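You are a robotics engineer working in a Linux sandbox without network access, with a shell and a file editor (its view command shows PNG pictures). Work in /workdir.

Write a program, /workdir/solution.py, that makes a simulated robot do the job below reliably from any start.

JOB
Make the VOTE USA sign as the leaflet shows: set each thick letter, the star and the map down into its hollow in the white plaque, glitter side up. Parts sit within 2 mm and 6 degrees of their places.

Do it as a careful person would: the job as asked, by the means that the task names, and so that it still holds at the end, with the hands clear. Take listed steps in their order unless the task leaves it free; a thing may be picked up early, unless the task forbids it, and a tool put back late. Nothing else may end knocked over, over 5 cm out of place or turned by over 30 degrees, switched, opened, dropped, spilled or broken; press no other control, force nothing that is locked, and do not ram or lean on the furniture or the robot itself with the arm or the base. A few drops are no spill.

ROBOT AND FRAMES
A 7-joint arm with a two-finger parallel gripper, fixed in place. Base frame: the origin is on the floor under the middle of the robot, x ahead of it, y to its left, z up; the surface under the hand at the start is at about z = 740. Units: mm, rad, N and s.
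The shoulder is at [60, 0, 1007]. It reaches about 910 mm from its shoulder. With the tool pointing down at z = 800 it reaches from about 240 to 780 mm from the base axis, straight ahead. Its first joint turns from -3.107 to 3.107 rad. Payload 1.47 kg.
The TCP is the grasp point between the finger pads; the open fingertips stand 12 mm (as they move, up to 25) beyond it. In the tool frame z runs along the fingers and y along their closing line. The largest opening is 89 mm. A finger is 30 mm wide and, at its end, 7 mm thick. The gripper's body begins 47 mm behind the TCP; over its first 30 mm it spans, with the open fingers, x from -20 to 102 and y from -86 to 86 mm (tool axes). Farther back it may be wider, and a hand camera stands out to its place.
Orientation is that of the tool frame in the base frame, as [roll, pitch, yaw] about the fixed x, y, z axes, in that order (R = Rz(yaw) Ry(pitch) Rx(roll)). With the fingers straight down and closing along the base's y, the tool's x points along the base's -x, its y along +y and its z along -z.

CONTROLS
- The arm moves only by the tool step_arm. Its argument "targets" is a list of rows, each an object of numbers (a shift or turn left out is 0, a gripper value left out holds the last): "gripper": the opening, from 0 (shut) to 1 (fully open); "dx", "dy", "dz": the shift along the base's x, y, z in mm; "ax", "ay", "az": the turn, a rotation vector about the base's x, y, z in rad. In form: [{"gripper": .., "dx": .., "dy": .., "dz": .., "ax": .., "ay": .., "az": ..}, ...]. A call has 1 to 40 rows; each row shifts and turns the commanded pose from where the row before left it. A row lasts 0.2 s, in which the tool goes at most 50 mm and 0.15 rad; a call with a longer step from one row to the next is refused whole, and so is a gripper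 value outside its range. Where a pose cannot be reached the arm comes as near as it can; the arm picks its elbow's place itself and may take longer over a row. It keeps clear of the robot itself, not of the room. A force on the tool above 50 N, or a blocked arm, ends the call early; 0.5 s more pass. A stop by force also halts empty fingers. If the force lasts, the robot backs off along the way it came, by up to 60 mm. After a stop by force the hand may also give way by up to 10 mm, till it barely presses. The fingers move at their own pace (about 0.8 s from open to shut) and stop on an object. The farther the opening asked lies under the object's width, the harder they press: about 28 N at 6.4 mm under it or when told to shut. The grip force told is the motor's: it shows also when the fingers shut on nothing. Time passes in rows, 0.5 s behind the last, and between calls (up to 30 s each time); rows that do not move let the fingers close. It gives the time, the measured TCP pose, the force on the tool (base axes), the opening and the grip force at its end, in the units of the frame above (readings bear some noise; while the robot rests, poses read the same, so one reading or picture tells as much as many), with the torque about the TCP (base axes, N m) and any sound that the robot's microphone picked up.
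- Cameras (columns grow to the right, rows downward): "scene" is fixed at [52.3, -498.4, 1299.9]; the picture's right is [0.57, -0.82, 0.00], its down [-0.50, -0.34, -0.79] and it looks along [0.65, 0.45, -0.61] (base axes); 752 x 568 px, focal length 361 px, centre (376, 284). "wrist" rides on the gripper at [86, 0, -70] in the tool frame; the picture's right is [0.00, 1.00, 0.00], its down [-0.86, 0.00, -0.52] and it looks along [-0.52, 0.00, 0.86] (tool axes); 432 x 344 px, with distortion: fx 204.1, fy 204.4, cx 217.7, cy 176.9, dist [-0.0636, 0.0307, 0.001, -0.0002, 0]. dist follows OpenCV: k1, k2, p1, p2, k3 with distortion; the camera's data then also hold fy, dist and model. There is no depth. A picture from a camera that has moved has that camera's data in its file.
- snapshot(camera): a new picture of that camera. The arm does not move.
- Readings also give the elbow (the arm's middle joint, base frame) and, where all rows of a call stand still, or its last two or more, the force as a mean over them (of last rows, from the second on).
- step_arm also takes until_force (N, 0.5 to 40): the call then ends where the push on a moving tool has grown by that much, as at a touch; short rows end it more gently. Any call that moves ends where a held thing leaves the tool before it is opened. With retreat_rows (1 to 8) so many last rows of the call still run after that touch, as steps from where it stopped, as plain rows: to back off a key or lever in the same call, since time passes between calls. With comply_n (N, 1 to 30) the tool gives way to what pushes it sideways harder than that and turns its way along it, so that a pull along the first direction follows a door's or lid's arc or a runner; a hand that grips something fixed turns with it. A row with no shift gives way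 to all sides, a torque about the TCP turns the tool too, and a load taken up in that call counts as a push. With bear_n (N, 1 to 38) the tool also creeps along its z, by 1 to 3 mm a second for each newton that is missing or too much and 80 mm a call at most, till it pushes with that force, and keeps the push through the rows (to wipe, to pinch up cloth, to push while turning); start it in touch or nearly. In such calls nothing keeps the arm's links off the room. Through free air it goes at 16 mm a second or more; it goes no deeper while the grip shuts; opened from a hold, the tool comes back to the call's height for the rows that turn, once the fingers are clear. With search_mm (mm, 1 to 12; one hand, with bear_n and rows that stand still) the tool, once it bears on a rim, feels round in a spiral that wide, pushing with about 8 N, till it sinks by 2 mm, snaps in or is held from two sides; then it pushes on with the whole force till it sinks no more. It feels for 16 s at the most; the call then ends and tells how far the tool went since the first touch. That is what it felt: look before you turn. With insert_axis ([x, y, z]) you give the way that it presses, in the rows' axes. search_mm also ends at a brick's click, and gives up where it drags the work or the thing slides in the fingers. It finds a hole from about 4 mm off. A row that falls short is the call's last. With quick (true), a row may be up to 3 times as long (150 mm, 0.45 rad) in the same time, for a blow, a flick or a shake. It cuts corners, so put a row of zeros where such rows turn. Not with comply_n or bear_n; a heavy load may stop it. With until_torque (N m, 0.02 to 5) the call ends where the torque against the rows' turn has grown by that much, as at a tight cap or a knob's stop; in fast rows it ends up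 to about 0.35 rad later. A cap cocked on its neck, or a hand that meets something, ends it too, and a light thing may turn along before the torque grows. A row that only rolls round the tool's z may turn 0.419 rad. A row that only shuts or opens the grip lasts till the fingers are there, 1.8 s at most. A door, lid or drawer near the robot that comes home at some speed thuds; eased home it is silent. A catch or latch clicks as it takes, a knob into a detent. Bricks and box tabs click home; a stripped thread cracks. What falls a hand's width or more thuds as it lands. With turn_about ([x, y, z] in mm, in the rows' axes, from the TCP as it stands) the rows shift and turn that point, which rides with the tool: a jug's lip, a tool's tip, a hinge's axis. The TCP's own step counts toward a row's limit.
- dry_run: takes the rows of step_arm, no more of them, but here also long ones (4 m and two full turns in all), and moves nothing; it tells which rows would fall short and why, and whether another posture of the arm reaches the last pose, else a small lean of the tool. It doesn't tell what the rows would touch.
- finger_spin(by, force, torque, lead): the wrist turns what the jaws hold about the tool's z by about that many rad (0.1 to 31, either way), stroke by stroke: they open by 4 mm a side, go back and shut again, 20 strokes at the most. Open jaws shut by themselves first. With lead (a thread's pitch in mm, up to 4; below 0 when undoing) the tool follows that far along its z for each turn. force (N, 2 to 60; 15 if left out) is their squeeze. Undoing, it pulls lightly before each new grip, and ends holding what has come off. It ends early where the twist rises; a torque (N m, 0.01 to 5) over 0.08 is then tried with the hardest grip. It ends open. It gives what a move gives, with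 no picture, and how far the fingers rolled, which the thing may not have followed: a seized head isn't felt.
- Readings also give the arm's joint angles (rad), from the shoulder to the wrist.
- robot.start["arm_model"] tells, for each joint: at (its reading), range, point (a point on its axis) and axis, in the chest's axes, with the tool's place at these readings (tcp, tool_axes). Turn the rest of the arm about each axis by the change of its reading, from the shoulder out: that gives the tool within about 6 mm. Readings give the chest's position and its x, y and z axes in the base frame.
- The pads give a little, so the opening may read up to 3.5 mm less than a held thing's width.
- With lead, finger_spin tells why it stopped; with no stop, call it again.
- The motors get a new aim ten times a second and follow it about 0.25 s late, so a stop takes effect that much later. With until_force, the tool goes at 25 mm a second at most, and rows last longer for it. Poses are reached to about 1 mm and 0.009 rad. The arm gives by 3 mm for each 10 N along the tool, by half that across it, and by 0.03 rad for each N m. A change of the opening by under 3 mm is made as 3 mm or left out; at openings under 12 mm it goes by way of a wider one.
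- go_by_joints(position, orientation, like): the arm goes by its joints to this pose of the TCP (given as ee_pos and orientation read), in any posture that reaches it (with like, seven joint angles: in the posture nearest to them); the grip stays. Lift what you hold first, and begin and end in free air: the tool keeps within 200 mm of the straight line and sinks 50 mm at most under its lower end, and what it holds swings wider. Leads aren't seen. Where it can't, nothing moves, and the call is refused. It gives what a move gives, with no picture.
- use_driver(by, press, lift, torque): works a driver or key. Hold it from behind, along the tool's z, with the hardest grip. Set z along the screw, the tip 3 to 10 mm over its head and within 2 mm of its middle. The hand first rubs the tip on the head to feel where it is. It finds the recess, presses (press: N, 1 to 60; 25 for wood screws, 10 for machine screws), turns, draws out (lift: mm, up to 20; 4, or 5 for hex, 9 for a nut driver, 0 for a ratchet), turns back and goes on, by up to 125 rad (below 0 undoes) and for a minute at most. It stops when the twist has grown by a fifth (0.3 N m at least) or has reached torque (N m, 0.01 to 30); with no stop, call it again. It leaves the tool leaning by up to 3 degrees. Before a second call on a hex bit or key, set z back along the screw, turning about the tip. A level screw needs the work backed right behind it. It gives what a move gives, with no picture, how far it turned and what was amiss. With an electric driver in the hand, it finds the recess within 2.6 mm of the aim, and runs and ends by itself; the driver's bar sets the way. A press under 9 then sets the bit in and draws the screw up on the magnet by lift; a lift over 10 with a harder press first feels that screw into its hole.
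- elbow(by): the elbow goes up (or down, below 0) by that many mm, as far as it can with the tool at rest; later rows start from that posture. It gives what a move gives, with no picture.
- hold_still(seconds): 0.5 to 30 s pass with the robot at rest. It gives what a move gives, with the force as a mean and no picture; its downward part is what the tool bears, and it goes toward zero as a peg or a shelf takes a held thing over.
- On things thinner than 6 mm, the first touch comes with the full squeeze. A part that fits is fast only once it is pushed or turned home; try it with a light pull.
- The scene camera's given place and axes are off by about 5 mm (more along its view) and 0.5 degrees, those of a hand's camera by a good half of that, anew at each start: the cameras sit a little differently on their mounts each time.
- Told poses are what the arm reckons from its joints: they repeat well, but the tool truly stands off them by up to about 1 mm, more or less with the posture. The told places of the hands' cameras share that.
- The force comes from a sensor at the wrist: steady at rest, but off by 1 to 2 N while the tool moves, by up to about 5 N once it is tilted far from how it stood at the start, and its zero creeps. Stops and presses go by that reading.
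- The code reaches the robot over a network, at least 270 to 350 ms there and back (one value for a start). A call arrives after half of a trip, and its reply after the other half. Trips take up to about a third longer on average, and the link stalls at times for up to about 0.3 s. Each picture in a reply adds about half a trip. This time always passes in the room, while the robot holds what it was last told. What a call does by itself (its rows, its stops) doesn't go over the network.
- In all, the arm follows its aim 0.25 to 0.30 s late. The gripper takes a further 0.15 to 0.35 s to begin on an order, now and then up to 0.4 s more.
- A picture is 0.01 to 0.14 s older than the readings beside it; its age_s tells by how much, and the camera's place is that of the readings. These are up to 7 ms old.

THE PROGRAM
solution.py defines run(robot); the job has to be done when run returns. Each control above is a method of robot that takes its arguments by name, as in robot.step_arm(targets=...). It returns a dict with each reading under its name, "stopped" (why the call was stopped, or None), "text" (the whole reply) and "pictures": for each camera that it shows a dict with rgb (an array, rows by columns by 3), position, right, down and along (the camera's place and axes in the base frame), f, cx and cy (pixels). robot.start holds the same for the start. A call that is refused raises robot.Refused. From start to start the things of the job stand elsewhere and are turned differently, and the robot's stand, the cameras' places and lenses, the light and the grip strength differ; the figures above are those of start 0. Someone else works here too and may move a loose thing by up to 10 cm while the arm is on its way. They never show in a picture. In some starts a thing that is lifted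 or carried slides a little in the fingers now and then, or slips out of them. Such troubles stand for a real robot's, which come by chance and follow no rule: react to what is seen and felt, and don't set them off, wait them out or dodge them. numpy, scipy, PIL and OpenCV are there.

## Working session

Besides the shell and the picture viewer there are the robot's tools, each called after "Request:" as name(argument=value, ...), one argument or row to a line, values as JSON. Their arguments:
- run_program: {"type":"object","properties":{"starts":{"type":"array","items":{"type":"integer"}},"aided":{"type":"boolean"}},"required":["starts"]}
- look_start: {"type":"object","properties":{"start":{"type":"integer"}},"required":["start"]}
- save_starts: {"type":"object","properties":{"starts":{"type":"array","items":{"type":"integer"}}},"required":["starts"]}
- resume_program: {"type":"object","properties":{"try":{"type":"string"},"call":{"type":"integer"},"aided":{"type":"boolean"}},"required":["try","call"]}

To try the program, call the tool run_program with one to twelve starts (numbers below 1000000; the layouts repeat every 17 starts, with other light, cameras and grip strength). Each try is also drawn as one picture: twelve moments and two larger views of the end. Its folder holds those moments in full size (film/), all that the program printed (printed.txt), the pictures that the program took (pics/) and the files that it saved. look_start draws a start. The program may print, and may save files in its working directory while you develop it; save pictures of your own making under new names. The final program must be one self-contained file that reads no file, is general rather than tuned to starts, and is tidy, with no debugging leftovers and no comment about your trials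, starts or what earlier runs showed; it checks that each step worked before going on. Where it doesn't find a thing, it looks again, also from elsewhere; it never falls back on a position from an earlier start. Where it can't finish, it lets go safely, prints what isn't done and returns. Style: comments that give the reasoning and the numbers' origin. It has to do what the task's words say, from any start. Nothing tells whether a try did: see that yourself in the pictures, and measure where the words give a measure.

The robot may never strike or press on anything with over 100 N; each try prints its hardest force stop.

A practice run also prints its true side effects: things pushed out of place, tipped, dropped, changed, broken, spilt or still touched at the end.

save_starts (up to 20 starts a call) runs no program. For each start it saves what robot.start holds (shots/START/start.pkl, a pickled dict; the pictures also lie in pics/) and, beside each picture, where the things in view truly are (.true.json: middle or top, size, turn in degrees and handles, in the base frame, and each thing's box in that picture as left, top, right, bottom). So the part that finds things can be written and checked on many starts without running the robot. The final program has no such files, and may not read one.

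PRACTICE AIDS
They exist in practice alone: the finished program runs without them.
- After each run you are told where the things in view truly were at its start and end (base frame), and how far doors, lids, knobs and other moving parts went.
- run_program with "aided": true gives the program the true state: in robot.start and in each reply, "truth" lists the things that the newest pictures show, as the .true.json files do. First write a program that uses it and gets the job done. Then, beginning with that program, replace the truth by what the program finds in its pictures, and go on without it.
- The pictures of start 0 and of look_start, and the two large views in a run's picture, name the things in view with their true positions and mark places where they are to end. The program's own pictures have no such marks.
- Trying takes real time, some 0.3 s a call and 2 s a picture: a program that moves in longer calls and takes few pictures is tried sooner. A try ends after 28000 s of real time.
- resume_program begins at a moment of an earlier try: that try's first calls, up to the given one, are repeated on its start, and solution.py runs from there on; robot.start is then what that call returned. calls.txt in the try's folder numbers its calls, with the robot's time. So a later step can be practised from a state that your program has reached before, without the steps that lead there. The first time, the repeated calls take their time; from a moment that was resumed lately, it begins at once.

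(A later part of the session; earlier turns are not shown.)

```bash
cd /workdir; sed -n 330,820p solution.py
```

```text
        steps = np.arange(-int(half / res), int(half / res) + 1) * res
        flat = at_height(np.stack(np.meshgrid(steps, steps), -1), 0)
        self.points = flat @ Rotation.from_rotvec(lean).as_matrix().T + np.r_[centre[:2], z]
        self.xy, self.res, self.lean = self.points[..., :2], res, lean

    def rises(self, view, image, floor, blur=1.0):
        """Which way the image rises at each point, and where the view sees the grid at all.

        The vectors have length 1 on a clear edge and fade where the step is under floor, so that
        neither the light nor a glare decides how well a shape matches.
        """
        pixels = view.project(self.points)
        seen = ndimage.binary_erosion(view.sees(pixels), iterations=2)
        flat = cv2.GaussianBlur(sample(image, pixels), (0, 0), blur)
        slope = np.stack(np.gradient(flat)[::-1], -1) * (2.5 * blur)  # a sharp step's height
        size = np.sqrt(np.sum(slope ** 2, -1, keepdims=True) + floor ** 2)
        return slope / size * seen[..., None], seen

    def lines(self, views, floor):
        """The edges in the grid's plane, whichever side is lighter, as complex numbers of twice
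        their angle. Such an edge falls on the same points in all views; others smear."""
        total, count = 0, 0.5
        for view, colour in itertools.product(views, range(3)):
            rises, seen = self.rises(view, np.log(view.rgb[..., colour] + 20), floor)
            total, count = total + (rises @ [1, 1j]) ** 2, count + seen
        return total / count

    def match(self, rises, shape, yaws):
        """For each point, the best score up to 1 of a shape that is higher inside, and its yaw.

        The score is the mean rise across the outline. By the divergence theorem that equals a sum
        over the shape's area, which makes it a single correlation per yaw.
        """
        source = -np.gradient(rises[..., 0], axis=1) - np.gradient(rises[..., 1], axis=0)
        length = len(shape.edge(self.res)[0])
        return best_yaws(yaws, lambda yaw: correlate(source, shape.stencil(yaw, self.res) / length))

    def match_lines(self, lines, shape, yaws):
        """The same for a shape that is lighter or darker than what is round it, and plain inside."""
        def score(yaw):
            stencil = shape.stencil(yaw, self.res)
            slope = np.gradient(stencil, axis=1) + 1j * np.gradient(stencil, axis=0)
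            outline = slope ** 2 / (abs(slope) + 1e-6) / abs(slope).sum()
            inside = cv2.erode(stencil, np.ones((3, 3)))
            return (correlate(lines.real, outline.real) + correlate(lines.imag, outline.imag)
                    - 0.5 * correlate(abs(lines), inside / inside.sum()))

        return best_yaws(yaws, score)

    def peak(self, score, yaw):
        at = np.unravel_index(np.argmax(score), score.shape)
        return np.r_[self.xy[at], yaw[at]], float(score[at])


def find_steps(view, image, draw, points, normals, reach):
    """Look across an outline, up to reach pixels, for the steepest fall along its normals.

    draw turns outline points into pixels. Gives the pixels found, the normals in the picture,
    the height of each step, and which points could be seen.
    """
    at = draw(points)
    along = draw(points + 0.1 * normals[:, ::-1] * [1, -1]) - at
    across = along[:, ::-1] * [1, -1] / (np.linalg.norm(along, axis=1, keepdims=True) + 1e-9)
    across *= np.sign(np.sum(across * (draw(points + 0.1 * normals) - at), 1, keepdims=True))
    offsets = np.arange(-reach - 1, reach + 1.01, 0.25)
    pixels = at[:, None] + offsets[:, None] * across[:, None]
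    profile = sample(image, pixels)
    fall = profile[:, :-8] - profile[:, 8:]  # over two pixels
    rows, k = np.arange(len(at)), np.argmax(fall, 1)
    inner = np.clip(k, 1, fall.shape[1] - 2)
    before, top, after = (fall[rows, inner + i] for i in (-1, 0, 1))
    offset = offsets[inner + 4] + 0.125 * (before - after) / np.minimum(before - 2 * top + after, -1e-6)
    return at + offset[:, None] * across, across, top * (k == inner), view.sees(pixels).all(1)


def fit_outline(shots, draw, guess, freedom, reaches, floor):
    """Fit the parameters of draw(view, points, parameters) to the edges in several pictures.

    shots lists (view, image, points, normals). freedom tells how far each parameter may stray from
    the guess at the cost of one pixel's error; steps under floor are ignored. Gives the
    parameters and, for each shot, the number of points seen and of those that lie on an edge.
    """
    # One more parameter takes up the pixels by which blur and glow swell a bright thing.
    prior, stiffness = np.r_[guess, 0.0], 1 / np.r_[freedom, 0.3] ** 2
    x = prior.copy()
    for reach in reaches:
        marks = []
        for view, image, points, normals in shots:
            found, across, step, seen = find_steps(
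                view, image, lambda p: draw(view, p, x[:-1]), points, normals, reach)
            good = seen & (step > floor)
            marks.append((view, points[good], found[good], across[good], seen.sum()))

        def misses(y):
            return [np.sum((draw(view, points, y[:-1]) - found) * across, 1) + y[-1]
                    for view, points, found, across, _ in marks]

        miss = np.concatenate(misses(x))
        slopes = np.stack([np.concatenate(misses(x + 1e-3 * nudge)) - miss
                           for nudge in np.eye(len(x))], 1) / 1e-3
        change = np.zeros(len(x))
        for _ in range(6):  # Gauss-Newton with Cauchy weights, which let wrong edges fade
            weighted = slopes.T / (1 + ((miss + slopes @ change) * 5 / reach) ** 2)
            change = -np.linalg.solve(weighted @ slopes + np.diag(stiffness),
                                      weighted @ miss + stiffness * (x - prior))
        x = x + change
    counts = [(mark[4], np.sum(abs(miss) < 0.8)) for mark, miss in zip(marks, misses(x))]
    return x[:-1], np.array(counts)


def draw_level(view, points, x):
    """For a level outline with the parameters x, y, yaw, height and perhaps the camera's mount."""
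    return view.project(at_height(placed(points, x), x[3]), x[4:] if len(x) > 4 else None)


# ---------------------------------------------------------------- the plaque

WHITE_STEP = 0.1  # the least step that counts as an edge of something white


def spot_plaque(view, centre, half, top):
    """The plaque's rough pose within half of centre, and how well it matches."""
    grid = Grid(centre, half + PLAQUE.radius, 2.5, top)
    rises, _ = grid.rises(view, view.whiteness(), 3 * WHITE_STEP)
    return grid.peak(*grid.match(rises, PLAQUE, np.radians(np.arange(0, 360, 3))))


def plaque_edge(empty):
    """The rim and the hollows of these parts."""
    return Shape(PLAQUE_RIM, [part.hollow for part in empty]).edge(2.5)


def fit_plaque(views, pose, top, empty=PARTS, reaches=(6, 3, 2, 2)):
    """The plaque's exact pose and height, and the counts of fit_outline."""
    shots = [(view, view.light(), *plaque_edge(empty)) for view in views]
    x, counts = fit_outline(shots, draw_level, np.r_[pose, top], [50, 50, 1, 1], reaches, WHITE_STEP)
    return x[:3], x[3], counts.sum(0)


def calibrate(views, pose, top, mount, reaches):
    """Fit the plaque and the wrist camera's mount together.

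    Views at different yaws tell the camera's offset from the tool's axis, tilted ones its height.
    Gives the plaque's pose and height, the mount, and each view's share of matching edge.
    """
    shots = [(view, view.light(), *plaque_edge(PARTS)) for view in views]
    freedom = [100, 100, 1, 0.01] + [2] * 3 + [0.3] * 3
    x, counts = fit_outline(shots, draw_level, np.r_[pose, top, mount], freedom, reaches, WHITE_STEP)
    return x[:3], x[3], x[4:], counts[:, 1] / np.maximum(counts[:, 0], 1)


# ---------------------------------------------------------------- the room
# Things are told in the table's frame: its origin is the front right corner, u runs to the right
# along the front edge and v to the back.

SHOULDER = np.array([60.0, 0.0, 1007.0])
TABLE_DEPTH = 500.0
WALL_GAP = 20.0  # between the table's end and the side wall
OWN_LENGTH = 750.0  # farther from the end lie the small things of the next job ...
NEXT_JOB = (870.0, 150.0)  # ... and from here on its tall ones, with a bound for their height
LEAFLET_SIZE = (420.0, 297.0)  # an A3 sheet ...
LEAFLET_LEAN = np.radians(27)  # ... on a stand that leans back


def line_votes(views, centre, plaque, z):
    """Points of the table's plane, away from the plaque, that lie on edges, with their Grid.lines."""
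    grid = Grid(centre, 750, 3, z)
    votes = grid.lines(views, 0.08)
    keep = (abs(votes) > 0.3) & (abs(local(grid.xy, plaque)) > PLAQUE_RIM.max(0) + 25).any(-1)
    return grid.xy[keep], votes[keep]


def best_line(xy, votes, angle, low, high):
    """The longest table edge with this normal between two offsets: its offset and its length.

    The normal points onto the table, which is bare, so other edges just beyond count against it.
    """
    agree = abs(wrap(np.angle(votes) - 2 * angle)) < 0.3
    bins = np.arange(low, max(high, low + 1) + 21)
    length, busy = (ndimage.gaussian_filter1d(np.histogram(chosen @ unit(angle), bins)[0] * 9.0, 2.5)
                    for chosen in (xy[agree], xy))  # each point stands for 9 mm2
    length = length[:-20] - 0.5 * busy[20:]
    return bins[np.argmax(length)] + 0.5, length.max()


def find_front(views, plaque, z):
    """The table's front edge, the longest line between the robot and the plaque, as a frame whose
    origin is abreast of the plaque; None if there is no such line."""
    xy, votes = line_votes(views, plaque, plaque, z)

    def line(yaw):
        back = unit(yaw + np.pi / 2)
        return best_line(xy, votes, yaw + np.pi / 2, max(SHOULDER[:2] @ back, plaque[:2] @ back - 450),
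                         plaque[:2] @ back - 20)

    yaw = np.arctan2(*(plaque[:2] - SHOULDER[:2])[::-1]) - np.pi / 2
    for spread, step in ((75, 0.5), (0.6, 0.1)):
        yaw = max(yaw + np.radians(np.arange(-spread, spread, step)), key=lambda a: line(a)[1])
    offset, length = line(yaw)
    return np.r_[turned([plaque[:2] @ unit(yaw), offset], yaw), yaw] if length > 250 else None


def find_end(views, front, plaque, z):
    """The table's frame, from the longest crosswise line right of the plaque; or None."""
    xy, votes = line_votes(views, placed([300, 200], front), plaque, z)
    depth = local(xy, front)[:, 1]
    on_table = (depth > 0) & (depth < 300)
    left = front[2] + np.pi
    origin, nearest = front[:2] @ unit(left), np.min(placed(PLAQUE_RIM, plaque) @ unit(left))
    offset, length = best_line(xy[on_table], votes[on_table], left, origin - 900, nearest - 25)
    return compose(front, [origin - offset, 0, 0]) if length > 80 else None


def leaning(points):
    """Points of the leaflet's face in the frame of the middle of its bottom edge."""
    up = points[..., 1]
    return np.stack([points[..., 0], up * np.sin(LEAFLET_LEAN), up * np.cos(LEAFLET_LEAN)], -1)


def find_leaflet(views, table, z):
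    """The pose of the leaflet's bottom edge, from where its white face is outlined; or None."""
    width, height = LEAFLET_SIZE
    face = np.array([[-width / 2, 0], [width / 2, 0], [width / 2, height], [-width / 2, height]])
    points, normals = trace(face, 25)
    lower = points[:, 1] < height / 2  # higher up it stands against the pale wall
    points, normals = points[lower], normals[lower]
    probes = leaning(np.stack([points - 5 * normals, points + 5 * normals])) + [0, 0, z]
    spots = placed(corners(np.arange(-750, -200, 5), np.arange(150, 420, 5), [0]), table)
    best, best_score = None, 0.25
    for yaw in table[2] + np.radians(np.arange(-6, 6.1, 2)):
        inside, outside = turned(probes, yaw)[:, None] + spots[:, None]
        total, count = 0, 20
        for view in views:
            image, a, b = view.whiteness(), view.project(inside), view.project(outside)
            seen = view.sees(a) & view.sees(b)
            total = total + np.sum(np.tanh((sample(image, a) - sample(image, b)) / 0.3) * seen, 1)
            count = count + seen.sum(1)
        score = total / count
        if score.max() > best_score:
            best, best_score = np.r_[spots[np.argmax(score), :2], yaw], score.max()
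    if best is None:
        return None
    shots = [(view, view.light(), points, normals) for view in views]
    return fit_outline(shots, lambda view, p, x: view.project(placed(leaning(p), x) + [0, 0, z]),
                       best, [5, 5, 0.03], (4, 2), WHITE_STEP)[0]



# ---------------------------------------------------------------- seeing parts

PART_STEP = 0.06  # the least step in face_image that counts as an edge

# pose and top are those of the middle of the part's top face, lean is its rotation vector.
Sighting = collections.namedtuple("Sighting", "pose top share lean", defaults=[np.zeros(3)])

LEANS = [np.zeros(3)] + [at_height(slope * unit(angle), 0) for slope, count in ((0.35, 8), (0.7, 14))
                         for angle in np.arange(count) * 2 * np.pi / count]


class Hold(collections.namedtuple("Hold", "part origin heading opening")):
    """origin: the middle of the held part's underside, in the tool frame. heading: its yaw less the tool's."""

    def top_face(self, view):
        """The part's x, y, yaw and top at the time of this view."""
        position, rotation, _ = view.hand
        x, y, z = position + rotation @ self.origin
        return np.array([x, y, yaw_of(rotation) + self.heading, z + PART_HEIGHT])


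@functools.lru_cache(16)
def part_contrast(view, gold):
    """An image that is high on a part's top. Ratios of colours take out the camera's colour cast.

    The star and the map are hardly more coloured than the table; they stand out by being brighter
    than their own sides and the shade round their feet.
    """
    r, g, b = np.log(view.rgb + 20).transpose(2, 0, 1)
    return r + g / 2 - b if gold else 2 * r - g


def match_parts(view, parts, centre, half, top, res):
    """For each part the grid, scores and yaws of Grid.match round this centre."""
    grid = Grid(centre, half + 40, res, top)
    rises = {gold: grid.rises(view, part_contrast(view, gold), 0.1)[0] for gold in (True, False)}
    near = np.linalg.norm(grid.xy - centre[:2], axis=-1) <= half
    matches = {}
    for part in parts:
        score, yaw = grid.match(rises[part.gold], part, part.yaws)
        matches[part] = score * near, yaw
    return grid, matches


def face_image(view, part, x):
    """Linear light that is 1 on the top of a part at x (see draw_level), with the sparkle cut off.

    For gold, so much blue is taken away that the grey table and the letter's sides go to zero.
    """
    light = (view.rgb / 255) ** 2.2
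    image = light[..., :2].mean(-1)
    points, normals = part.edge(2.0)
    if part.gold:
        around = draw_level(view, np.vstack([points + k * normals for k in (3, 6, 9)]), x)[None]
        grey = np.median((sample(image, around) + 1e-3) / (sample(light[..., 2], around) + 1e-3))
        image = image - 1.1 * grey * light[..., 2]
    face = np.median(sample(image, draw_level(view, points - 2.5 * normals, x)[None]))
    return np.float32(np.minimum(image / max(face, 2e-3), 1.1))


def fit_part(views, part, pose, top, play=0.01, reaches=(4, 2, 1.5)):
    """Fit a part's top face. Its height may change by about play per pixel of error."""
    points, normals = part.edge(1.0)
    guess = np.r_[pose, top]
    shots = [(view, face_image(view, part, guess), points, normals) for view in views]
    x, counts = fit_outline(shots, draw_level, guess, [20, 20, part.turns, play], reaches, PART_STEP)
    return Sighting(x[:3], x[3], np.min(counts[:, 1] / np.maximum(counts[:, 0], len(points) / 2)))


def fit_hold(views, hold):
    """The hold as these views show it: a part shifts as the pads shut, and may slide on the way.

    Across the pads and in yaw it has little play. Against the plaque only the near edges of a pale
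    part show, which makes it seem 0.7 mm farther from the camera than it is.
    """
    part = hold.part
    points, normals = part.edge(1.0)

    def top_face(view, change):
        return hold.top_face(view) + np.r_[turned(change, yaw_of(view.hand[1])), 0]

    shots = [(view, face_image(view, part, hold.top_face(view)), points, normals) for view in views]
    change, counts = fit_outline(shots, lambda view, p, x: draw_level(view, p, top_face(view, x)),
                                 np.zeros(3), [2, 0.3, 0.02 * part.turns], (4, 2, 1.5), PART_STEP)
    if counts[:, 1].sum() < 0.3 * counts[:, 0].sum():
        return hold
    rotation = views[-1].hand[1]
    shift = turned([change[0] + (0 if part.gold else 0.7), change[1], 0], yaw_of(rotation))
    return hold._replace(origin=hold.origin + shift @ rotation, heading=hold.heading + change[2])


def match_fallen(views, part, grid):
    """Grid.match over several views. The pale parts are darker than the plaque but lighter than
    its hollows, so for them only lines count."""
    if not part.gold:
        return grid.match_lines(2 * grid.lines(views, 0.15), part, part.yaws)
    rises, seen = zip(*(grid.rises(view, part_contrast(view, True), 0.1) for view in views))
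    return grid.match(np.sum(rises, 0) / (np.sum(seen, 0)[..., None] + 0.3), part, part.yaws)


def spot_fallen(views, part, centre, z, things):
    """Sightings, the likeliest first, of a part that has fallen on one of the things; z is the table's.

    The middle of its top is then between 6 mm (leaning) and 28 mm (on seated letters) higher than
    on the table. Where a level outline matches only roughly, leaning ones are tried.
    """
    def best_of(centre, half, leans, count):
        found = []
        for top, lean in itertools.product(z + PART_HEIGHT + np.arange(6, 29, 5.5), leans):
            grid = Grid(centre, half + part.radius, 1.5, top, lean)
            score, yaw = match_fallen(views, part, grid)
            score *= np.linalg.norm(grid.xy - centre[:2], axis=-1) < half
            for shape, pose, below in things:  # it cannot lie within them
                score *= (shape.distance(grid.xy, pose) > 3) | (grid.points[..., 2] > below + 8)
            for _ in range(count):
                at = np.unravel_index(np.argmax(score), score.shape)
                found.append(Sighting(np.r_[grid.xy[at], yaw[at]], grid.points[at][2], score[at], lean))
                score[np.linalg.norm(grid.xy - grid.xy[at], axis=-1) < 18] = 0
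        found.sort(key=lambda seen: -seen.share)
        return [seen for k, seen in enumerate(found)
                if all(np.linalg.norm(seen.pose[:2] - better.pose[:2]) > 18 for better in found[:k])][:count]

    found = best_of(centre, 130, LEANS[:1], 4)
    if found[0].share < 0.75:
        found = [best_of(rough.pose, 12, LEANS, 1)[0] for rough in found]
    return sorted((seen for seen in found if seen.share > (0.65 if part.gold else 0.5)), key=lambda seen: -seen.share)


def upright(part, seen):
    """A level sighting with the same middle as a leaning one, and how much lower the part reaches."""
    axes = Rotation.from_rotvec(seen.lean).as_matrix()
    middle = np.r_[seen.pose[:2], seen.top] - axes[:, 2] * PART_HEIGHT / 2
    drop = (axes[2, 2] - 1) * PART_HEIGHT / 2 - np.min(turned(part.outer, seen.pose[2]) @ axes[2, :2])
    return seen._replace(pose=np.r_[middle[:2], seen.pose[2]], top=middle[2] + PART_HEIGHT / 2), drop


# ---------------------------------------------------------------- seeing overturned parts
# A part that slips out over an edge may end on a side or face down, and its sides and back are
# dark and glossy. So its whole body is fitted to several views, by trying many poses.

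# The columns of axes are the part's own; the third points out of its glitter side.
Body = collections.namedtuple("Body", "middle axes score")

# Stands in for a part on its side; it is so long that it can only be gripped by its faces.
SLAB = Part("slab", (0, 0), mirrored("50,8 50,-8"))


@functools.cache
def prism(part, step):
    """Points round both faces of a part, from its middle, and the normals of its sides there."""
    points, normals = part.edge(step)
    return (np.float32(np.vstack([at_height(points, side * PART_HEIGHT / 2) for side in (1, -1)])),
            np.float32(np.tile(at_height(normals, 0), (2, 1))))


class Traces:
    """What some views show round a point besides the known things, laid out on a level grid of 1 mm."""

    def __init__(self, views, centre, room, things):
        self.z = np.float32(room.z + 12)
        self.grid = Grid(centre, 200, 1.0, self.z)
        self.corner = np.float32(self.grid.xy[0, 0])
        self.free = (room.gap(self.grid.points) > 5) & (room.inset(self.grid.xy) > 5)
        floor = np.full(self.free.shape, room.z, np.float32)
        for shape, pose, top in sorted(things, key=lambda thing: thing[2]):
            cv2.fillPoly(floor, self.cells([placed(shape.outer, pose)]), float(top))
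            cv2.fillPoly(floor, self.cells([placed(hole, pose) for hole in shape.holes]), float(top - HOLLOW_DEPTH))
        self.floor = cv2.erode(floor, np.ones((4, 4)))  # a part may stand right against an edge
        self.eyes = np.float32([view.position for view in views])
        self.layers = np.float32([self.lay_out(view, room, things) for view in views])

    def cells(self, loops):
        return [np.int32(np.round(loop - self.corner)) for loop in loops]

    def flat(self, eye, points):
        """Where points appear on the grid's plane."""
        return eye[:2] + (points[..., :2] - eye[:2]) * ((eye[2] - self.z) / (eye[2] - points[..., 2:]))

    def read(self, image, xy):
        column, row = np.moveaxis(np.clip(np.int32(xy - self.corner + 0.5), 0, len(image) - 1), -1, 0)
        return image.reshape(len(image) ** 2, -1)[row * len(image) + column]

    def lay_out(self, view, room, things):
        """Layers: Grid.lines (two), where these count, and how yellow and how dark it is."""
        eye, pixels = view.position, view.project(self.grid.points)
        seen = view.sees(pixels) & (room.inset(self.flat(eye, self.grid.points + [0, 0, 12])) > 3)
        edges, bodies = np.uint8(~seen), np.uint8(~seen)
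        if room.leaflet is not None:
            sheet = leaning(np.array([[-2, 0], [1, 0], [1, 1], [-2, 1]]) * [LEAFLET_SIZE[0] / 2 + 3, 103] - [0, 3])
            for mask in (edges, bodies):
                cv2.fillPoly(mask, self.cells([self.flat(eye, placed(sheet, room.leaflet) + [0, 0, room.z])]), 1)
        for shape, pose, top in things:
            for depth in (0, PART_HEIGHT / 2, PART_HEIGHT):
                loops = self.cells([self.flat(eye, at_height(placed(loop, pose), top - depth))
                                    for loop in [shape.outer] + (shape.holes if depth == 0 else [])])
                cv2.polylines(bodies, loops, True, 1, 7)
                cv2.fillPoly(bodies, loops[1:] if shape is PLAQUE else loops[:1], 1)
                cv2.polylines(edges, loops, True, 1, 3)
        lines = self.grid.lines([view], 0.15) * (1 - edges)
        r, g, b = cv2.GaussianBlur(np.log(sample(view.rgb, pixels).clip(0) + 20), (0, 0), 1).transpose(2, 0, 1)
        yellow, dark = (np.clip((image - np.median(image[bodies == 0])) / 0.3, 0, 1) - 0.5
                        for image in ((r + g) / 2 - b, -b))
        return np.stack([lines.real, lines.imag, 1 - edges, yellow * (1 - bodies), dark * (1 - bodies)], -1)

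    def blurred(self, blur):
        """The layers with lines that are wider but as strong, so that a rough pose still meets them."""
        layers = self.layers.copy()
        for layer in layers:
            lines = cv2.GaussianBlur(layer[..., :2], (0, 0), blur) * np.hypot(1, blur / 1.2)
            layer[..., :2] = lines / np.maximum(np.linalg.norm(lines, axis=-1, keepdims=True), 1)
        return layers

    def score(self, layers, part, axes, xy, step):
        """Let a part come down in these attitudes at these places: its middles, and how well they fit."""
        points, normals = prism(part, step)
        face = np.sign(points[:, 2])
        turn = axes.transpose(0, 2, 1)
        points, tangents, normals = points @ turn, np.cross(normals, np.float32([0, 0, 1])) @ turn, normals @ turn
        middles = np.c_[xy, np.max(self.read(self.floor, points[..., :2] + xy[:, None])[..., 0] - points[..., 2], 1)]
        points += middles[:, None]
        fit, length, colour = 0, 1, 0
        for eye, layer in zip(self.eyes, layers):
            rays = points - eye
            facing = face * (np.sum((eye - middles) * axes[..., 2], 1) / np.linalg.norm(eye - middles, axis=1))[:, None]
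            x, y = np.moveaxis(tangents[..., :2] - tangents[..., 2:] * rays[..., :2] / rays[..., 2:], -1, 0)
            size = x * x + y * y + 1e-4
            cos, sin = (y * y - x * x) / size, -2 * x * y / size
            # The far face's edge shows only along the sides that face the camera, and faintly.
            weight = np.sqrt(size) * np.where(facing > 0, 1, np.float32(0.5) * (np.sum(normals * rays, -1) < 0))
            found = self.read(layer, self.flat(eye, points))
            agree = weight * (found[..., 0] * cos + found[..., 1] * sin)
            # Edges that all run one way count less: any long straight line would give those.
            fit += agree.sum(1) - 0.4 * np.hypot(np.sum(agree * cos, 1), np.sum(agree * sin, 1))
            length += np.sum(weight * (0.3 + 0.7 * found[..., 2]), 1)
            if part.gold:
                found = self.read(layer, self.flat(eye, points - 3 * normals))
                yellow = np.where(face > 0, found[..., 3], -found[..., 3].clip(0))
                colour += np.mean(facing.clip(0) * yellow + 0.5 * found[..., 4], 1)
        return middles, fit / length + colour / len(layers)

    def find(self, part, half, ruled_out=()):
        """The Body that fits best within half of the grid's middle, by trial and selection."""
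        lines, dark = np.linalg.norm(self.layers[..., :2], axis=-1), self.layers[..., 4]
```

View /workdir/runs/044_start303/film.png

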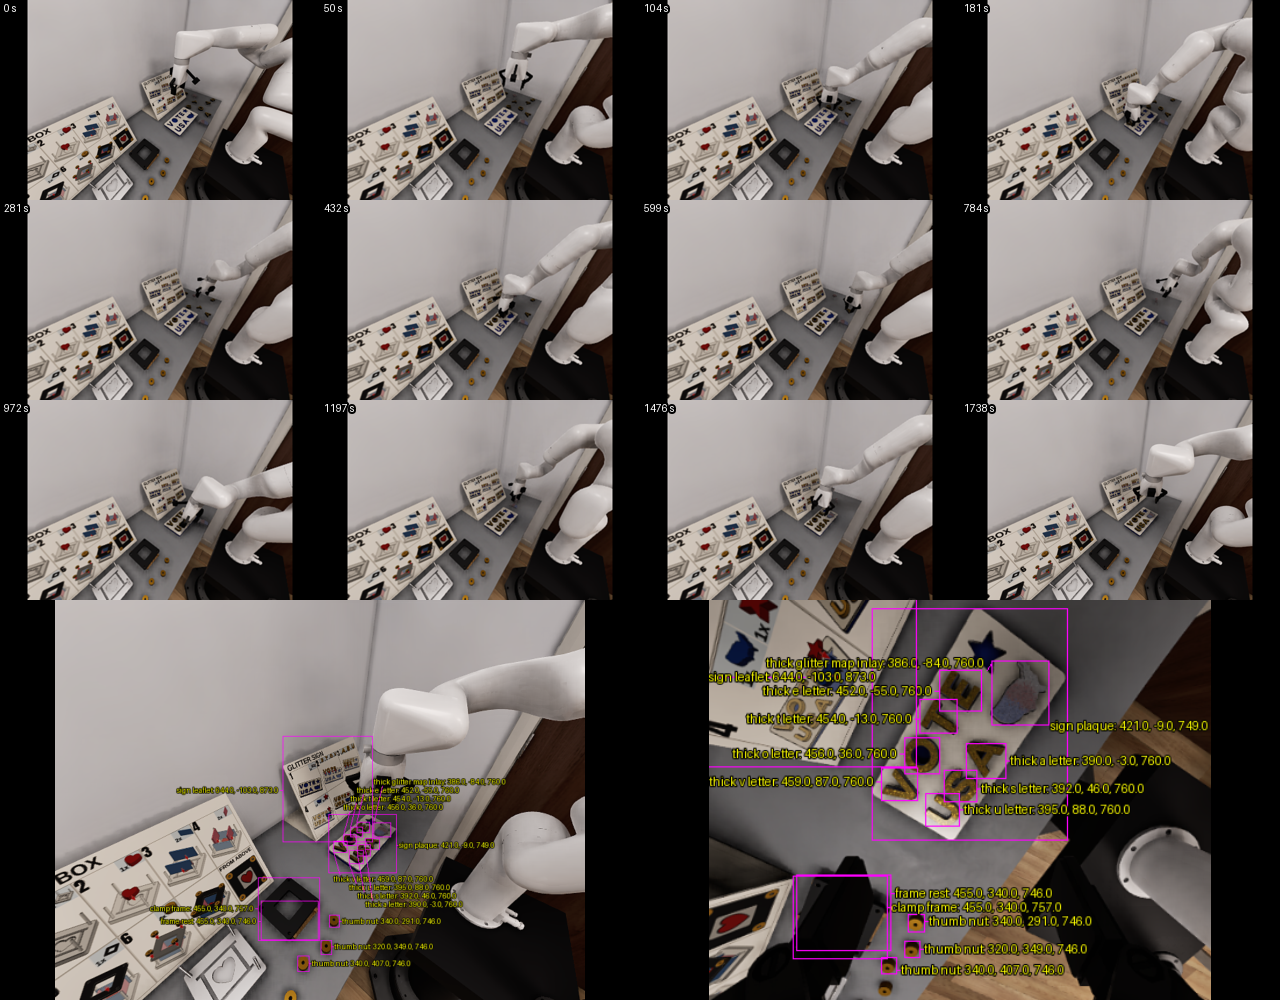

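```bash
cd /workdir; ls runs/044_start303 runs/044_start303/film; ls runs/044_start303/pics | wc -l; cat runs/044_start303/printed.txt; wc -l runs/044_start303/calls.txt; head -5 runs/044_start303/calls.txt; sed -n 820,1250p solution.py
```

```text
runs/044_start303:
calls.txt
film
film.png
pics
printed.txt
solution.py

runs/044_start303/film:
00_0s.png
01_50s.png
02_104s.png
03_181s.png
04_281s.png
05_432s.png
06_599s.png
07_784s.png
08_972s.png
09_1197s.png
10_1476s.png
11_1738s.png
426
Not in the plaque: star
974 runs/044_start303/calls.txt
1 0.2 s snapshot
2 4.1 s step_arm
3 6.3 s step_arm
4 8.4 s elbow
5 10.9 s step_arm
        lines, dark = np.linalg.norm(self.layers[..., :2], axis=-1), self.layers[..., 4]
        odd = cv2.GaussianBlur(np.mean(lines * (dark != 0) * (dark + 0.5 if part.gold else 1), 0), (0, 0), 10)
        xy, odd = self.grid.xy.reshape(-1, 2), np.float64(odd * self.free).ravel() ** 2 + 1e-12
        odd *= np.linalg.norm(xy - xy.mean(0), axis=1) < half
        for place in ruled_out:
            odd *= np.where(np.linalg.norm(xy - place, axis=1) < 25, 1e-6, 1)
        rng, count = np.random.default_rng(0), 30000 + 1000 * half
        xy = np.float32(rng.choice(xy, count, p=odd / odd.sum()))
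        # It lies on a face or stands on a side, or leans away from that.
        slopes = rng.choice([0, np.pi / 2, np.pi], count) + rng.choice([0, 0.5], count) * rng.normal(size=count)
        yaws, rolls = rng.uniform(0, 2 * np.pi, (2, count))
        turns = Rotation.from_euler("ZXZ", np.c_[yaws, slopes, rolls])
        for keep, spread in zip((1500, 800, 400, 200, 100, 40, 20, 10, 1), (3, 2.5, 2, 1.5, 1, 0.7, 0.4, 0.2, 0.2)):
            axes, layers = np.float32(turns.as_matrix()), self.blurred(min(spread, 2.5))
            batches = [self.score(layers, part, axes[k:k + 2000], xy[k:k + 2000], 3 + 2 * spread)
                       for k in range(0, len(xy), 2000)]
            middles, scores = map(np.concatenate, zip(*batches))
            order = np.argsort(-scores)
            kinds = np.round(np.c_[xy / 8, 2 * axes[..., 2], 1.5 * axes[..., 0]])  # of near twins one is kept
            best = order[np.sort(np.unique(kinds[order], axis=0, return_index=True)[1])[:keep]]
            parents = np.repeat(best, int(450 / keep ** 0.5))
            stray = spread * rng.normal(size=(len(parents), 6)) * (np.diff(parents, prepend=-1) == 0)[:, None]
            # Most parts have the same outline when turned over, so that is tried now and then.
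            over = np.pi * np.eye(2, 3)[rng.integers(2, size=len(parents))] * (stray[:, :1] > spread)
            turns = Rotation.from_rotvec(0.05 * stray[:, 1:4]) * turns[parents] * Rotation.from_rotvec(over)
            xy = np.float32(xy[parents] + 0.7 * stray[:, 4:])
        return Body(middles[best[0]], axes[best[0]], scores[best[0]])


def is_standing(body):
    return abs(body.axes[2, 2]) < 0.6


def stand_in(part, body):
    """A level shape, and a Sighting of it, for which the grips on this body can be planned."""
    normal = body.axes[:, 2]
    if is_standing(body):
        points = prism(part, 2)[0] @ body.axes.T + body.middle
        top = points[:, 2].max()
        pose = np.r_[points[points[:, 2] > top - 15, :2].mean(0), np.arctan2(normal[0], -normal[1])]
        return SLAB, Sighting(pose, top - 4, body.score)
    side = np.sign(normal[2])
    lean = Rotation.align_vectors([side * normal], [[0, 0, 1]])[0]
    x, y, _ = lean.inv().apply(side * body.axes[:, 0])
    pose = np.r_[body.middle[:2], np.arctan2(y, x)]
    seen = Sighting(pose, body.middle[2] + PART_HEIGHT / 2, body.score, lean.as_rotvec())
    return part if side > 0 else part.back, seen

# ---------------------------------------------------------------- where the hand can go
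# A tool pose is [x, y, z, yaw, tilt]. Yaw is the direction in which the camera stands out; tilt
# swings the fingers towards that side, so that their closing line always stays level.

MARGIN = 10.0  # kept between the hand and the walls or the leaflet
TIGHT = 5.0  # the same where a part leaves no choice
TIGHTEST = 3.5  # ... and where it lies in a lane that is hardly wider than the hand
HOVER = 70.0  # TCP over the table on the way: a carried part clears seated ones by 10 mm
WRIST_TURN = 2.65  # of the last joint's 3.05 rad; nearer its stop the arm swings the elbow down
WRIST_BEND = 0.25  # a wrist that gets straighter than this may flip over
WRIST_REACH = 638.0  # shoulder to wrist, of 649 mm with the arm stretched


def tool_axes(poses):
    """Rotation matrices of tool poses."""
    ahead, up = at_height(unit(poses[..., 3]), 0), np.array([0.0, 0.0, 1.0])
    c, s = np.cos(poses[..., 4:5]), np.sin(poses[..., 4:5])
    x, z = c * ahead + s * up, s * ahead - c * up
    return np.stack([x, np.cross(z, x), z], -1)


def to_base(poses, points):
    """Tool-frame points in the base frame, for each of the poses."""
    return poses[..., None, :3] + points @ np.swapaxes(tool_axes(poses), -1, -2)


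def bearing(poses):
    return np.arctan2(poses[..., 1] - SHOULDER[1], poses[..., 0] - SHOULDER[0])


def unwound(poses):
    """The same poses with the yaw that the wrist reaches without passing its stop."""
    poses = np.array(poses, float)
    poses[..., 3] = bearing(poses) + wrap(poses[..., 3] - bearing(poses))
    return poses


def wrist_of(poses):
    """Where the wrist is with the elbow up, the axis about which it bends, and how far it is bent.

    From the arm's model: the wrist lies 247 mm behind the TCP and 76 mm off the tool's axis; it is
    351 mm from the elbow and that 298 mm from the shoulder; the forearm points 0.22 rad lower still.
    """
    axis = tool_axes(poses)[..., 2]
    flange = poses[..., :3] - 247 * axis
    wrist = flange - 76 * at_height(unit(bearing(flange)), 0)
    for _ in range(3):
        outward, far = unit(bearing(wrist)), np.linalg.norm(wrist - SHOULDER, axis=-1, keepdims=True)
        pitch = (np.arcsin((wrist - SHOULDER)[..., 2:] / far) - 0.22
                 - np.arccos(np.clip((351 ** 2 + far ** 2 - 298 ** 2) / (2 * 351 * far), -1, 1)))
        hinge = np.cross(np.concatenate([outward * np.cos(pitch), np.sin(pitch)], -1), axis)
        bend = hinge[..., 1] * outward[..., 0] - hinge[..., 0] * outward[..., 1]
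        hinge /= np.linalg.norm(hinge, axis=-1, keepdims=True) + 1e-9
        wrist = flange - 76 * np.cross(axis, hinge)
    return wrist, hinge, bend


def reachable(poses, slack=0.0):
    wrist, _, bend = wrist_of(poses)
    stretch = np.linalg.norm(wrist - SHOULDER, axis=-1)
    turn = abs(poses[..., 3] - bearing(poses)) + 0.8 * abs(poses[..., 4])
    return ((stretch < WRIST_REACH + 6 * slack) & (stretch > 170)
            & (turn < WRIST_TURN + 0.15 * slack) & (bend > WRIST_BEND - 0.05 * slack))


# Balls that cover the hand: x, y, z and radius in the tool frame, and the share of the opening by
# which they move along y. They are the fingers, knuckles, body, side box, camera and flange.
HAND_BALLS = np.array(
    [(0, side * 5, z, 17, side / 2) for side in (1, -1) for z in (8, -20)]
    + [(0, side * 27, -50, 21, side / 2) for side in (1, -1)]
    + [(0, side * y, z, r, 0) for side in (1, -1) for y, z, r in ((26, -72, 30), (18, -120, 38))]
    + [(-38, 0, -85, 22, 0), (-38, 0, -108, 22, 0), (86, 0, -78, 23, 0), (55, 0, -95, 22, 0)]
    + [(0, 42, -160, 16, 0), (0, -42, -160, 16, 0), (0, 0, -170, 44, 0), (0, 0, -215, 48, 0), (0, 0, -260, 52, 0)])


class Room:
    """The table's frame and height, and the leaflet's pose (None if there is none)."""

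    def __init__(self, table, z, leaflet):
        self.table, self.z, self.leaflet = table, z, leaflet

    def inset(self, xy):
        """How far points lie inside this job's share of the table."""
        u, v = np.moveaxis(local(xy, self.table), -1, 0)
        return np.minimum(np.minimum(-u, OWN_LENGTH + u), np.minimum(v, TABLE_DEPTH - v))

    def gap(self, points):
        """A lower bound of the distance to the walls, the next job and the leaflet."""
        u, v, z = np.moveaxis(local(points, self.table) - [0, 0, self.z], -1, 0)
        door_frame = np.hypot(np.maximum(-u, 0), np.maximum(v + 20, 0))  # stands proud of the wall
        next_job = np.maximum(NEXT_JOB[0] + u, z - NEXT_JOB[1])
        gap = np.min([WALL_GAP - u, TABLE_DEPTH - v, door_frame, next_job], 0)
        if self.leaflet is None:
            return gap
        # A wedge without an end on the left, where the next job's leaflet stands in the same row.
        u, v, z = np.moveaxis(local(points, self.leaflet) - [0, 0, self.z], -1, 0)
        before = z * np.sin(LEAFLET_LEAN) - v * np.cos(LEAFLET_LEAN)
        beside = u - LEAFLET_SIZE[0] / 2
        above = z - LEAFLET_SIZE[1] * np.cos(LEAFLET_LEAN)
        return np.minimum(gap, np.hypot(np.maximum(beside, 0), np.maximum(np.maximum(before, above), 0)))

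    def clearance(self, poses, opening):
        """The least gap round the hand and wrist. All but the fingers also stay over the work."""
        spread = np.multiply.outer(opening, HAND_BALLS[:, 4:] * [0, 1, 0])
        centres, radii = to_base(poses, HAND_BALLS[:, :3] + spread), HAND_BALLS[:, 3]
        gaps = self.gap(centres) - radii
        over = centres[..., 4:, 2] - radii[4:] - (self.z + PLAQUE_HEIGHT)
        # The wrist's housing stands out 88 mm to the right; the elbow's wandering adds up to 12 mm.
        wrist, hinge, _ = wrist_of(poses)
        housing = np.minimum(self.gap(wrist) - 70, self.gap(wrist - 45 * hinge) - 55)
        return np.minimum(np.minimum(gaps.min(-1), over.min(-1)), housing)

    def route(self, start, goal, opening, carrying):
        """Poses to go through from start to goal, or None.

        If the straight way is blocked, the hand slides to a roomy spot, turns there and slides on.
        A carried part stays low and over the table, so that a slip does no harm.
        """
        here, there = self.clearance(np.array([start, goal]), opening)
        least = min(MARGIN, here, there) - 2
        if there < TIGHTEST - 1:
            return None

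        def free(a, b):
            count = int(np.max(abs(b - a) / [8, 8, 8, 0.06, 0.06])) + 2
            poses = np.linspace(a, b, count)[1:]
            return reachable(poses, 1).all() and self.clearance(poses, opening).min() > least

        if free(start, goal):
            return [goal]
        level = max(start[2], goal[2])
        heights = [level] if carrying else [level, level + 90, max(level, self.z + 310)]
        spots = placed(corners(np.arange(-940, -50, 40), np.arange(50, 400, 40), heights), self.table)
        # A lane beside the leaflet has to be entered and left along its middle.
        mouths = turned(corners([0], np.arange(-240, 0, 40), [0]), self.table[2])
        spots = np.vstack([spots, start[:3] + mouths, goal[:3] + mouths])
        way = np.linalg.norm(spots - start[:3], axis=1) + np.linalg.norm(spots - goal[:3], axis=1)
        spots = spots[np.argsort(way)]
        for share in ((0.5, 0.5), (0, 1)):
            turns = [start[3:] + part * (goal[3:] - start[3:]) for part in share]
            first, second = (np.c_[spots, np.tile(turn, (len(spots), 1))] for turn in turns)
            roomy = np.minimum(self.clearance(first, opening), self.clearance(second, opening)) > least
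            for a, b in zip(first[roomy], second[roomy]):
                if free(start, a) and free(b, goal) and free(a, b):
                    return [a, goal] if share[0] == share[1] else [a, b, goal]
        return None

    def viewpoints(self, target, height, camera, yaw_now, slant):
        """Tool poses at this height, or higher, that look down on a point, the best first.

        camera is the camera's place in the tool frame; slant is how far it should stand aside of
        the point for each mm of height.
        """
        aside = np.vstack([[0, 0]] + [r * unit(np.arange(12) * np.pi / 6) for r in (0.2, 0.4, 0.6, 0.8)])
        poses = np.array([(*offset, z, yaw, tilt) for offset in aside for z in (height, height + 60)
                          for yaw in np.radians(np.arange(0, 360, 15)) for tilt in (0, 0.25, 0.5, 0.7)])
        axes, miss = tool_axes(poses), np.linalg.norm(poses[:, :2] - slant, axis=1)
        eye = axes @ camera
        sight = np.c_[-poses[:, :2], -np.ones(len(poses))]
        poses[:, :2] = target[:2] + poses[:, :2] * (poses[:, 2:3] + eye[:, 2:] - target[2]) - eye[:, :2]
        poses = unwound(poses)
        # The camera looks 0.54 rad inwards; its picture is clear from 0.15 to 0.65 rad.
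        x, y, z = np.einsum("ni,nij->jn", sight, axes)
        inwards = np.arctan2(-x, z)
        gap = self.clearance(poses, FULL_OPENING)
        good = reachable(poses) & (gap > MARGIN) & (inwards > 0.15) & (inwards < 0.65) & (abs(y) < 0.45 * z)
        cost = (6 * miss + 1.5 * poses[:, 4] + 0.4 * abs(poses[:, 3] - yaw_now) + 10 / np.maximum(gap, 1)
                + 0.04 * (poses[:, 2] - height))
        return poses[good][np.argsort(cost[good])]


# ---------------------------------------------------------------- grips

SLACK = 5.0  # between a pad and the part on the way down
SETTING_TIPS = 7.5  # fingertips over a part's underside: they end 1.5 mm over the plaque
SHIFTING_TIPS = 3.5  # the same for a part that is only moved on the table
SETTING_TILTS = (0.0, 0.2, -0.2)  # up to 0.2 rad the pads still bear on their full width
SHIFTING_TILTS = (0.0, 0.2, -0.2, 0.35, -0.35, 0.5, 0.62, 0.75, 0.87)
TURNING_TILTS = (-0.58, 0.9)  # as far apart as the table allows the camera and the hand's body
DRAGGING_TILTS = (0.0, 0.2, -0.2, 0.35, -0.35, 0.45, 0.55, -0.5, 0.63, 0.75, 0.87)

# tool: the tool's pose in the part's frame, with z from the part's underside. firmness: by how many
# mm the two pads' contacts overlap along the pads; below zero only friction keeps the part from turning.
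Grip = collections.namedtuple("Grip", "tool width firmness")


def pad_span(tilt, tip, depth):
    """Middle (from the TCP, along the yaw) and half length of a level cut through a pad, depth
    above its lowest corner."""
    if tilt == 0:
        return 0.0, FINGER_WIDTH / 2
    side, slope = np.sign(tilt), np.tan(abs(tilt))
    corner = tip * np.sin(tilt) - side * FINGER_WIDTH / 2 * np.cos(tilt)
    back, on = depth * slope, min(depth / slope, FINGER_WIDTH / np.cos(tilt) - depth * slope)
    return corner + side * (on - back) / 2, (on + back) / 2


@functools.cache
def grips_of(part, tilts, tips):
    """All ways in which the flat pads hold this part without wedging it out."""
    outline, normals = trace(part.outer, 0.4)
    grips = []
    for yaw in np.radians(np.arange(0, 360, 6)):
        (along, across), facing = turned(outline, -yaw).T, turned(normals, -yaw)[:, 1]
        for tilt, shift in itertools.product(tilts, (0, -4, 4, -8, 8)):
            depth = PART_HEIGHT - tips - 2.5
            under = abs(along - shift) <= pad_span(tilt, 0, depth)[1]
            high, low = across[under].max(), across[under].min()
            one = under & (across > high - 0.4) & (facing > 0.92)
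            other = under & (across < low + 0.4) & (facing < -0.92)
            if not (one.any() and other.any()):
                continue
            firmness = min(along[one].max() - along[other].min(), along[other].max() - along[one].min())
            if firmness < -4:
                continue
            tip = fingertip(high - low)
            xy = turned([shift - pad_span(tilt, tip, depth)[0], (high + low) / 2], yaw)
            z = tips + tip * np.cos(tilt) + FINGER_WIDTH / 2 * abs(np.sin(tilt))
            grips.append((*xy, z, yaw, tilt, high - low, min(firmness, 8) - 0.25 * abs(shift)))
    grips = np.array(grips)
    return Grip(grips[:, :5], grips[:, 5], grips[:, 6])


def tool_for(tool, pose, underside):
    """Base-frame tool poses from tool poses in the frame of a part."""
    poses = placed(tool, pose)
    poses[..., 2] += underside
    poses[..., 3] += pose[2]
    return unwound(poses)


def finger_gap(poses, openings, things):
    """The least level distance from the fingers to the things (shape, pose, top) that reach up to them."""
    rim = [(x, y, z) for x in np.linspace(-15, 15, 7) for y, z in ((0, 0), (7, 0), (14, -12), (0, -12), (14, -24))]
    points = np.array(rim) + np.stack([0 * openings, openings / 2, fingertip(openings)], -1)[:, None]
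    points = to_base(poses, np.concatenate([points, points * [1, -1, 1]], 1))
    gap = np.full(len(poses), 80.0)
    for shape, pose, top in things:
        near = np.linalg.norm(poses[:, :2] - pose[:2], axis=1) < shape.radius + 90
        distance = np.where(points[near, :, 2] < top + 1, shape.distance(points[near], pose), 80)
        gap[near] = np.minimum(gap[near], distance.min(1))
    return gap



# ---------------------------------------------------------------- the arm

TOUCH = 3.5  # N; the force reading is off by up to 2 N while the tool moves
COARSE = 0.75  # the arm rounds its aim to steps of 1 mm and 0.009 rad, so it may miss by this much


class Slipped(Exception):
    """The held part has left the fingers."""


class Arm:
    """Moves by tool poses. step_arm only takes steps from the last commanded pose, so that is kept."""

    def __init__(self, robot):
        self.robot, self.reading = robot, robot.start
        self.mount = np.zeros(6)
        self.lean = np.zeros(3)  # a small turn on top of the aim, see settle
        self.gripped = None  # the opening at which a part is held
        # The last joint tells on which side of its stop the wrist is.
        self.aim = np.r_[0, 0, 0, bearing(self.position) - self.reading["joint angles"][6], 0]
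        self.aim, self.aim_axes = self.pose, self.rotation
        told = robot.start["pictures"]["wrist"]["position"]
        self.camera = (np.asarray(told) - self.position) @ self.rotation

    @property
    def position(self):
        return np.array(self.reading["ee_pos"], float)

    @property
    def rotation(self):
        return Rotation.from_euler("xyz", self.reading["orientation"]).as_matrix()

    @property
    def opening(self):
        return self.reading["opening"]

    @property
    def pose(self):
        axes = self.rotation
        return np.r_[self.position, self.aim[3] + wrap(yaw_of(axes) - self.aim[3]), np.arcsin(axes[2, 0])]

    @property
    def elbow_aside(self):
        sideways = unit(bearing(wrist_of(self.pose)[0]) + np.pi / 2)
        return abs((self.reading["elbow"] - SHOULDER)[:2] @ sideways)

    @property
    def is_askew(self):
        """All planning is for the elbow up. It is held aside if the wrist is near its stop, or if the
        shoulder's first and third joint have turned far against each other."""
        return self.elbow_aside > 80 or abs(self.reading["joint angles"][2]) > 1.3

    def leaning_axes(self, pose):
        return Rotation.from_rotvec(self.lean).as_matrix() @ tool_axes(pose)

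    def move(self, goal, step=40.0, **options):
        """Go straight to a pose; False if the arm was stopped or fell short."""
        goal = np.array(goal, float)
        change = goal - self.aim
        count = int(max(np.linalg.norm(change[:3]) / step, np.linalg.norm(change[3:]) / 0.13)) + 1
        rows = []
        for pose in np.linspace(self.aim, goal, count + 1)[1:]:
            axes = self.leaning_axes(pose)
            turn = Rotation.from_matrix(axes @ self.aim_axes.T).as_rotvec()
            pieces = int(np.linalg.norm(turn) / 0.149) + 1  # after a stop the tool may stand awry
            row = np.r_[pose[:3] - self.aim[:3], turn] / pieces
            rows += [dict(zip(("dx", "dy", "dz", "ax", "ay", "az"), map(float, row)))] * pieces
            self.aim, self.aim_axes = pose, axes
        rows.append({})  # the arm follows its aim late
        return all(self.take(self.robot.step_arm(targets=rows[first:first + 40], **options))
                   for first in range(0, len(rows), 40))

    def take(self, reading):
        """Take in the reply to a move; False if the arm was stopped or fell short."""
        self.reading = reading
        short = reading["stopped"] or "out of reach" in reading["text"]
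        if short:  # the commanded pose is now where the tool got to
            self.aim, self.aim_axes = self.pose, self.rotation
        if self.gripped and (self.opening < self.gripped - 8 or "left the tool" in str(short)):
            raise Slipped
        return not short

    def go(self, goal, step=40.0, **options):
        """A long move, in stages. As the hand turns, the elbow wanders sideways by about 0.15 rad
        for each rad; unless it is raised again in between, the forearm ends up against the wall."""
        stages = int(np.linalg.norm(goal[3:] - self.aim[3:]) / 0.8) + 1
        for pose in np.linspace(self.aim, goal, stages + 1)[1:]:
            arrived = self.move(pose, step, **options)
            if self.elbow_aside > 30:
                self.take(self.robot.elbow(by=300))
            if not arrived:
                return False
        return True

    def straighten(self):
        """Turn the wrist to the middle of its range and the shoulder's third joint back to zero."""
        outward = bearing(self.aim)
        self.go(np.r_[self.aim[:3], outward, 0])
        _, _, _, elbow, _, wrist, _ = self.reading["joint angles"]
        with contextlib.suppress(self.robot.Refused):  # the work can mostly go on without it
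            self.reading = self.robot.go_by_joints(position=self.reading["ee_pos"],
                                                   orientation=self.reading["orientation"],
                                                   like=[float(outward), 0, 0, elbow, 0, wrist, 0])
            self.aim, self.aim_axes = self.pose, self.rotation

    def lift_to(self, z):
        return self.move(np.r_[self.aim[:2], z, self.aim[3:]], step=15)

    def lower_to(self, z, step=2.0):
        """Go down gently; False if something was touched before."""
        aim = self.aim
        if self.move(np.r_[aim[:2], z, aim[3:]], step=step, until_force=TOUCH):
            return True
        # After a touch the commanded pose stays on the rows' line.
        self.aim, self.aim_axes = np.r_[aim[:2], self.position[2], aim[3:]], self.leaning_axes(aim)
        return False

    def settle(self, goal, point=None):
        """Bring x, y and yaw to the goal's, as nearly as the arm's steps allow.

        A point well beyond the TCP can be placed between the steps, by leaning the tool by a degree
        at most: one step of turn moves the underside of a held part by only 0.3 mm.
        """
        fine = point is not None
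        point = point if fine else np.zeros(3)
        for _ in range(8):
            lever = self.rotation @ point
            miss = (goal[:3] + tool_axes(goal) @ point - self.position - lever) * [1, 1, 0]
            turn = goal[3] - self.pose[3]
            turn = turn if abs(turn) > 0.0055 else 0
            if np.linalg.norm(miss) < (0.25 if fine else COARSE) and not turn:
                return
            miss += np.cross(self.lean, lever) * [1, 1, 0]  # as it would be without the lean
            if np.linalg.norm(miss) > COARSE:
                self.lean, shift = np.zeros(3), 0.8 * miss
            else:
                self.lean, shift = np.cross(lever, miss) / max(lever @ lever, 1), np.zeros(3)
            if not self.move(self.aim + np.r_[shift, turn, 0]):
```

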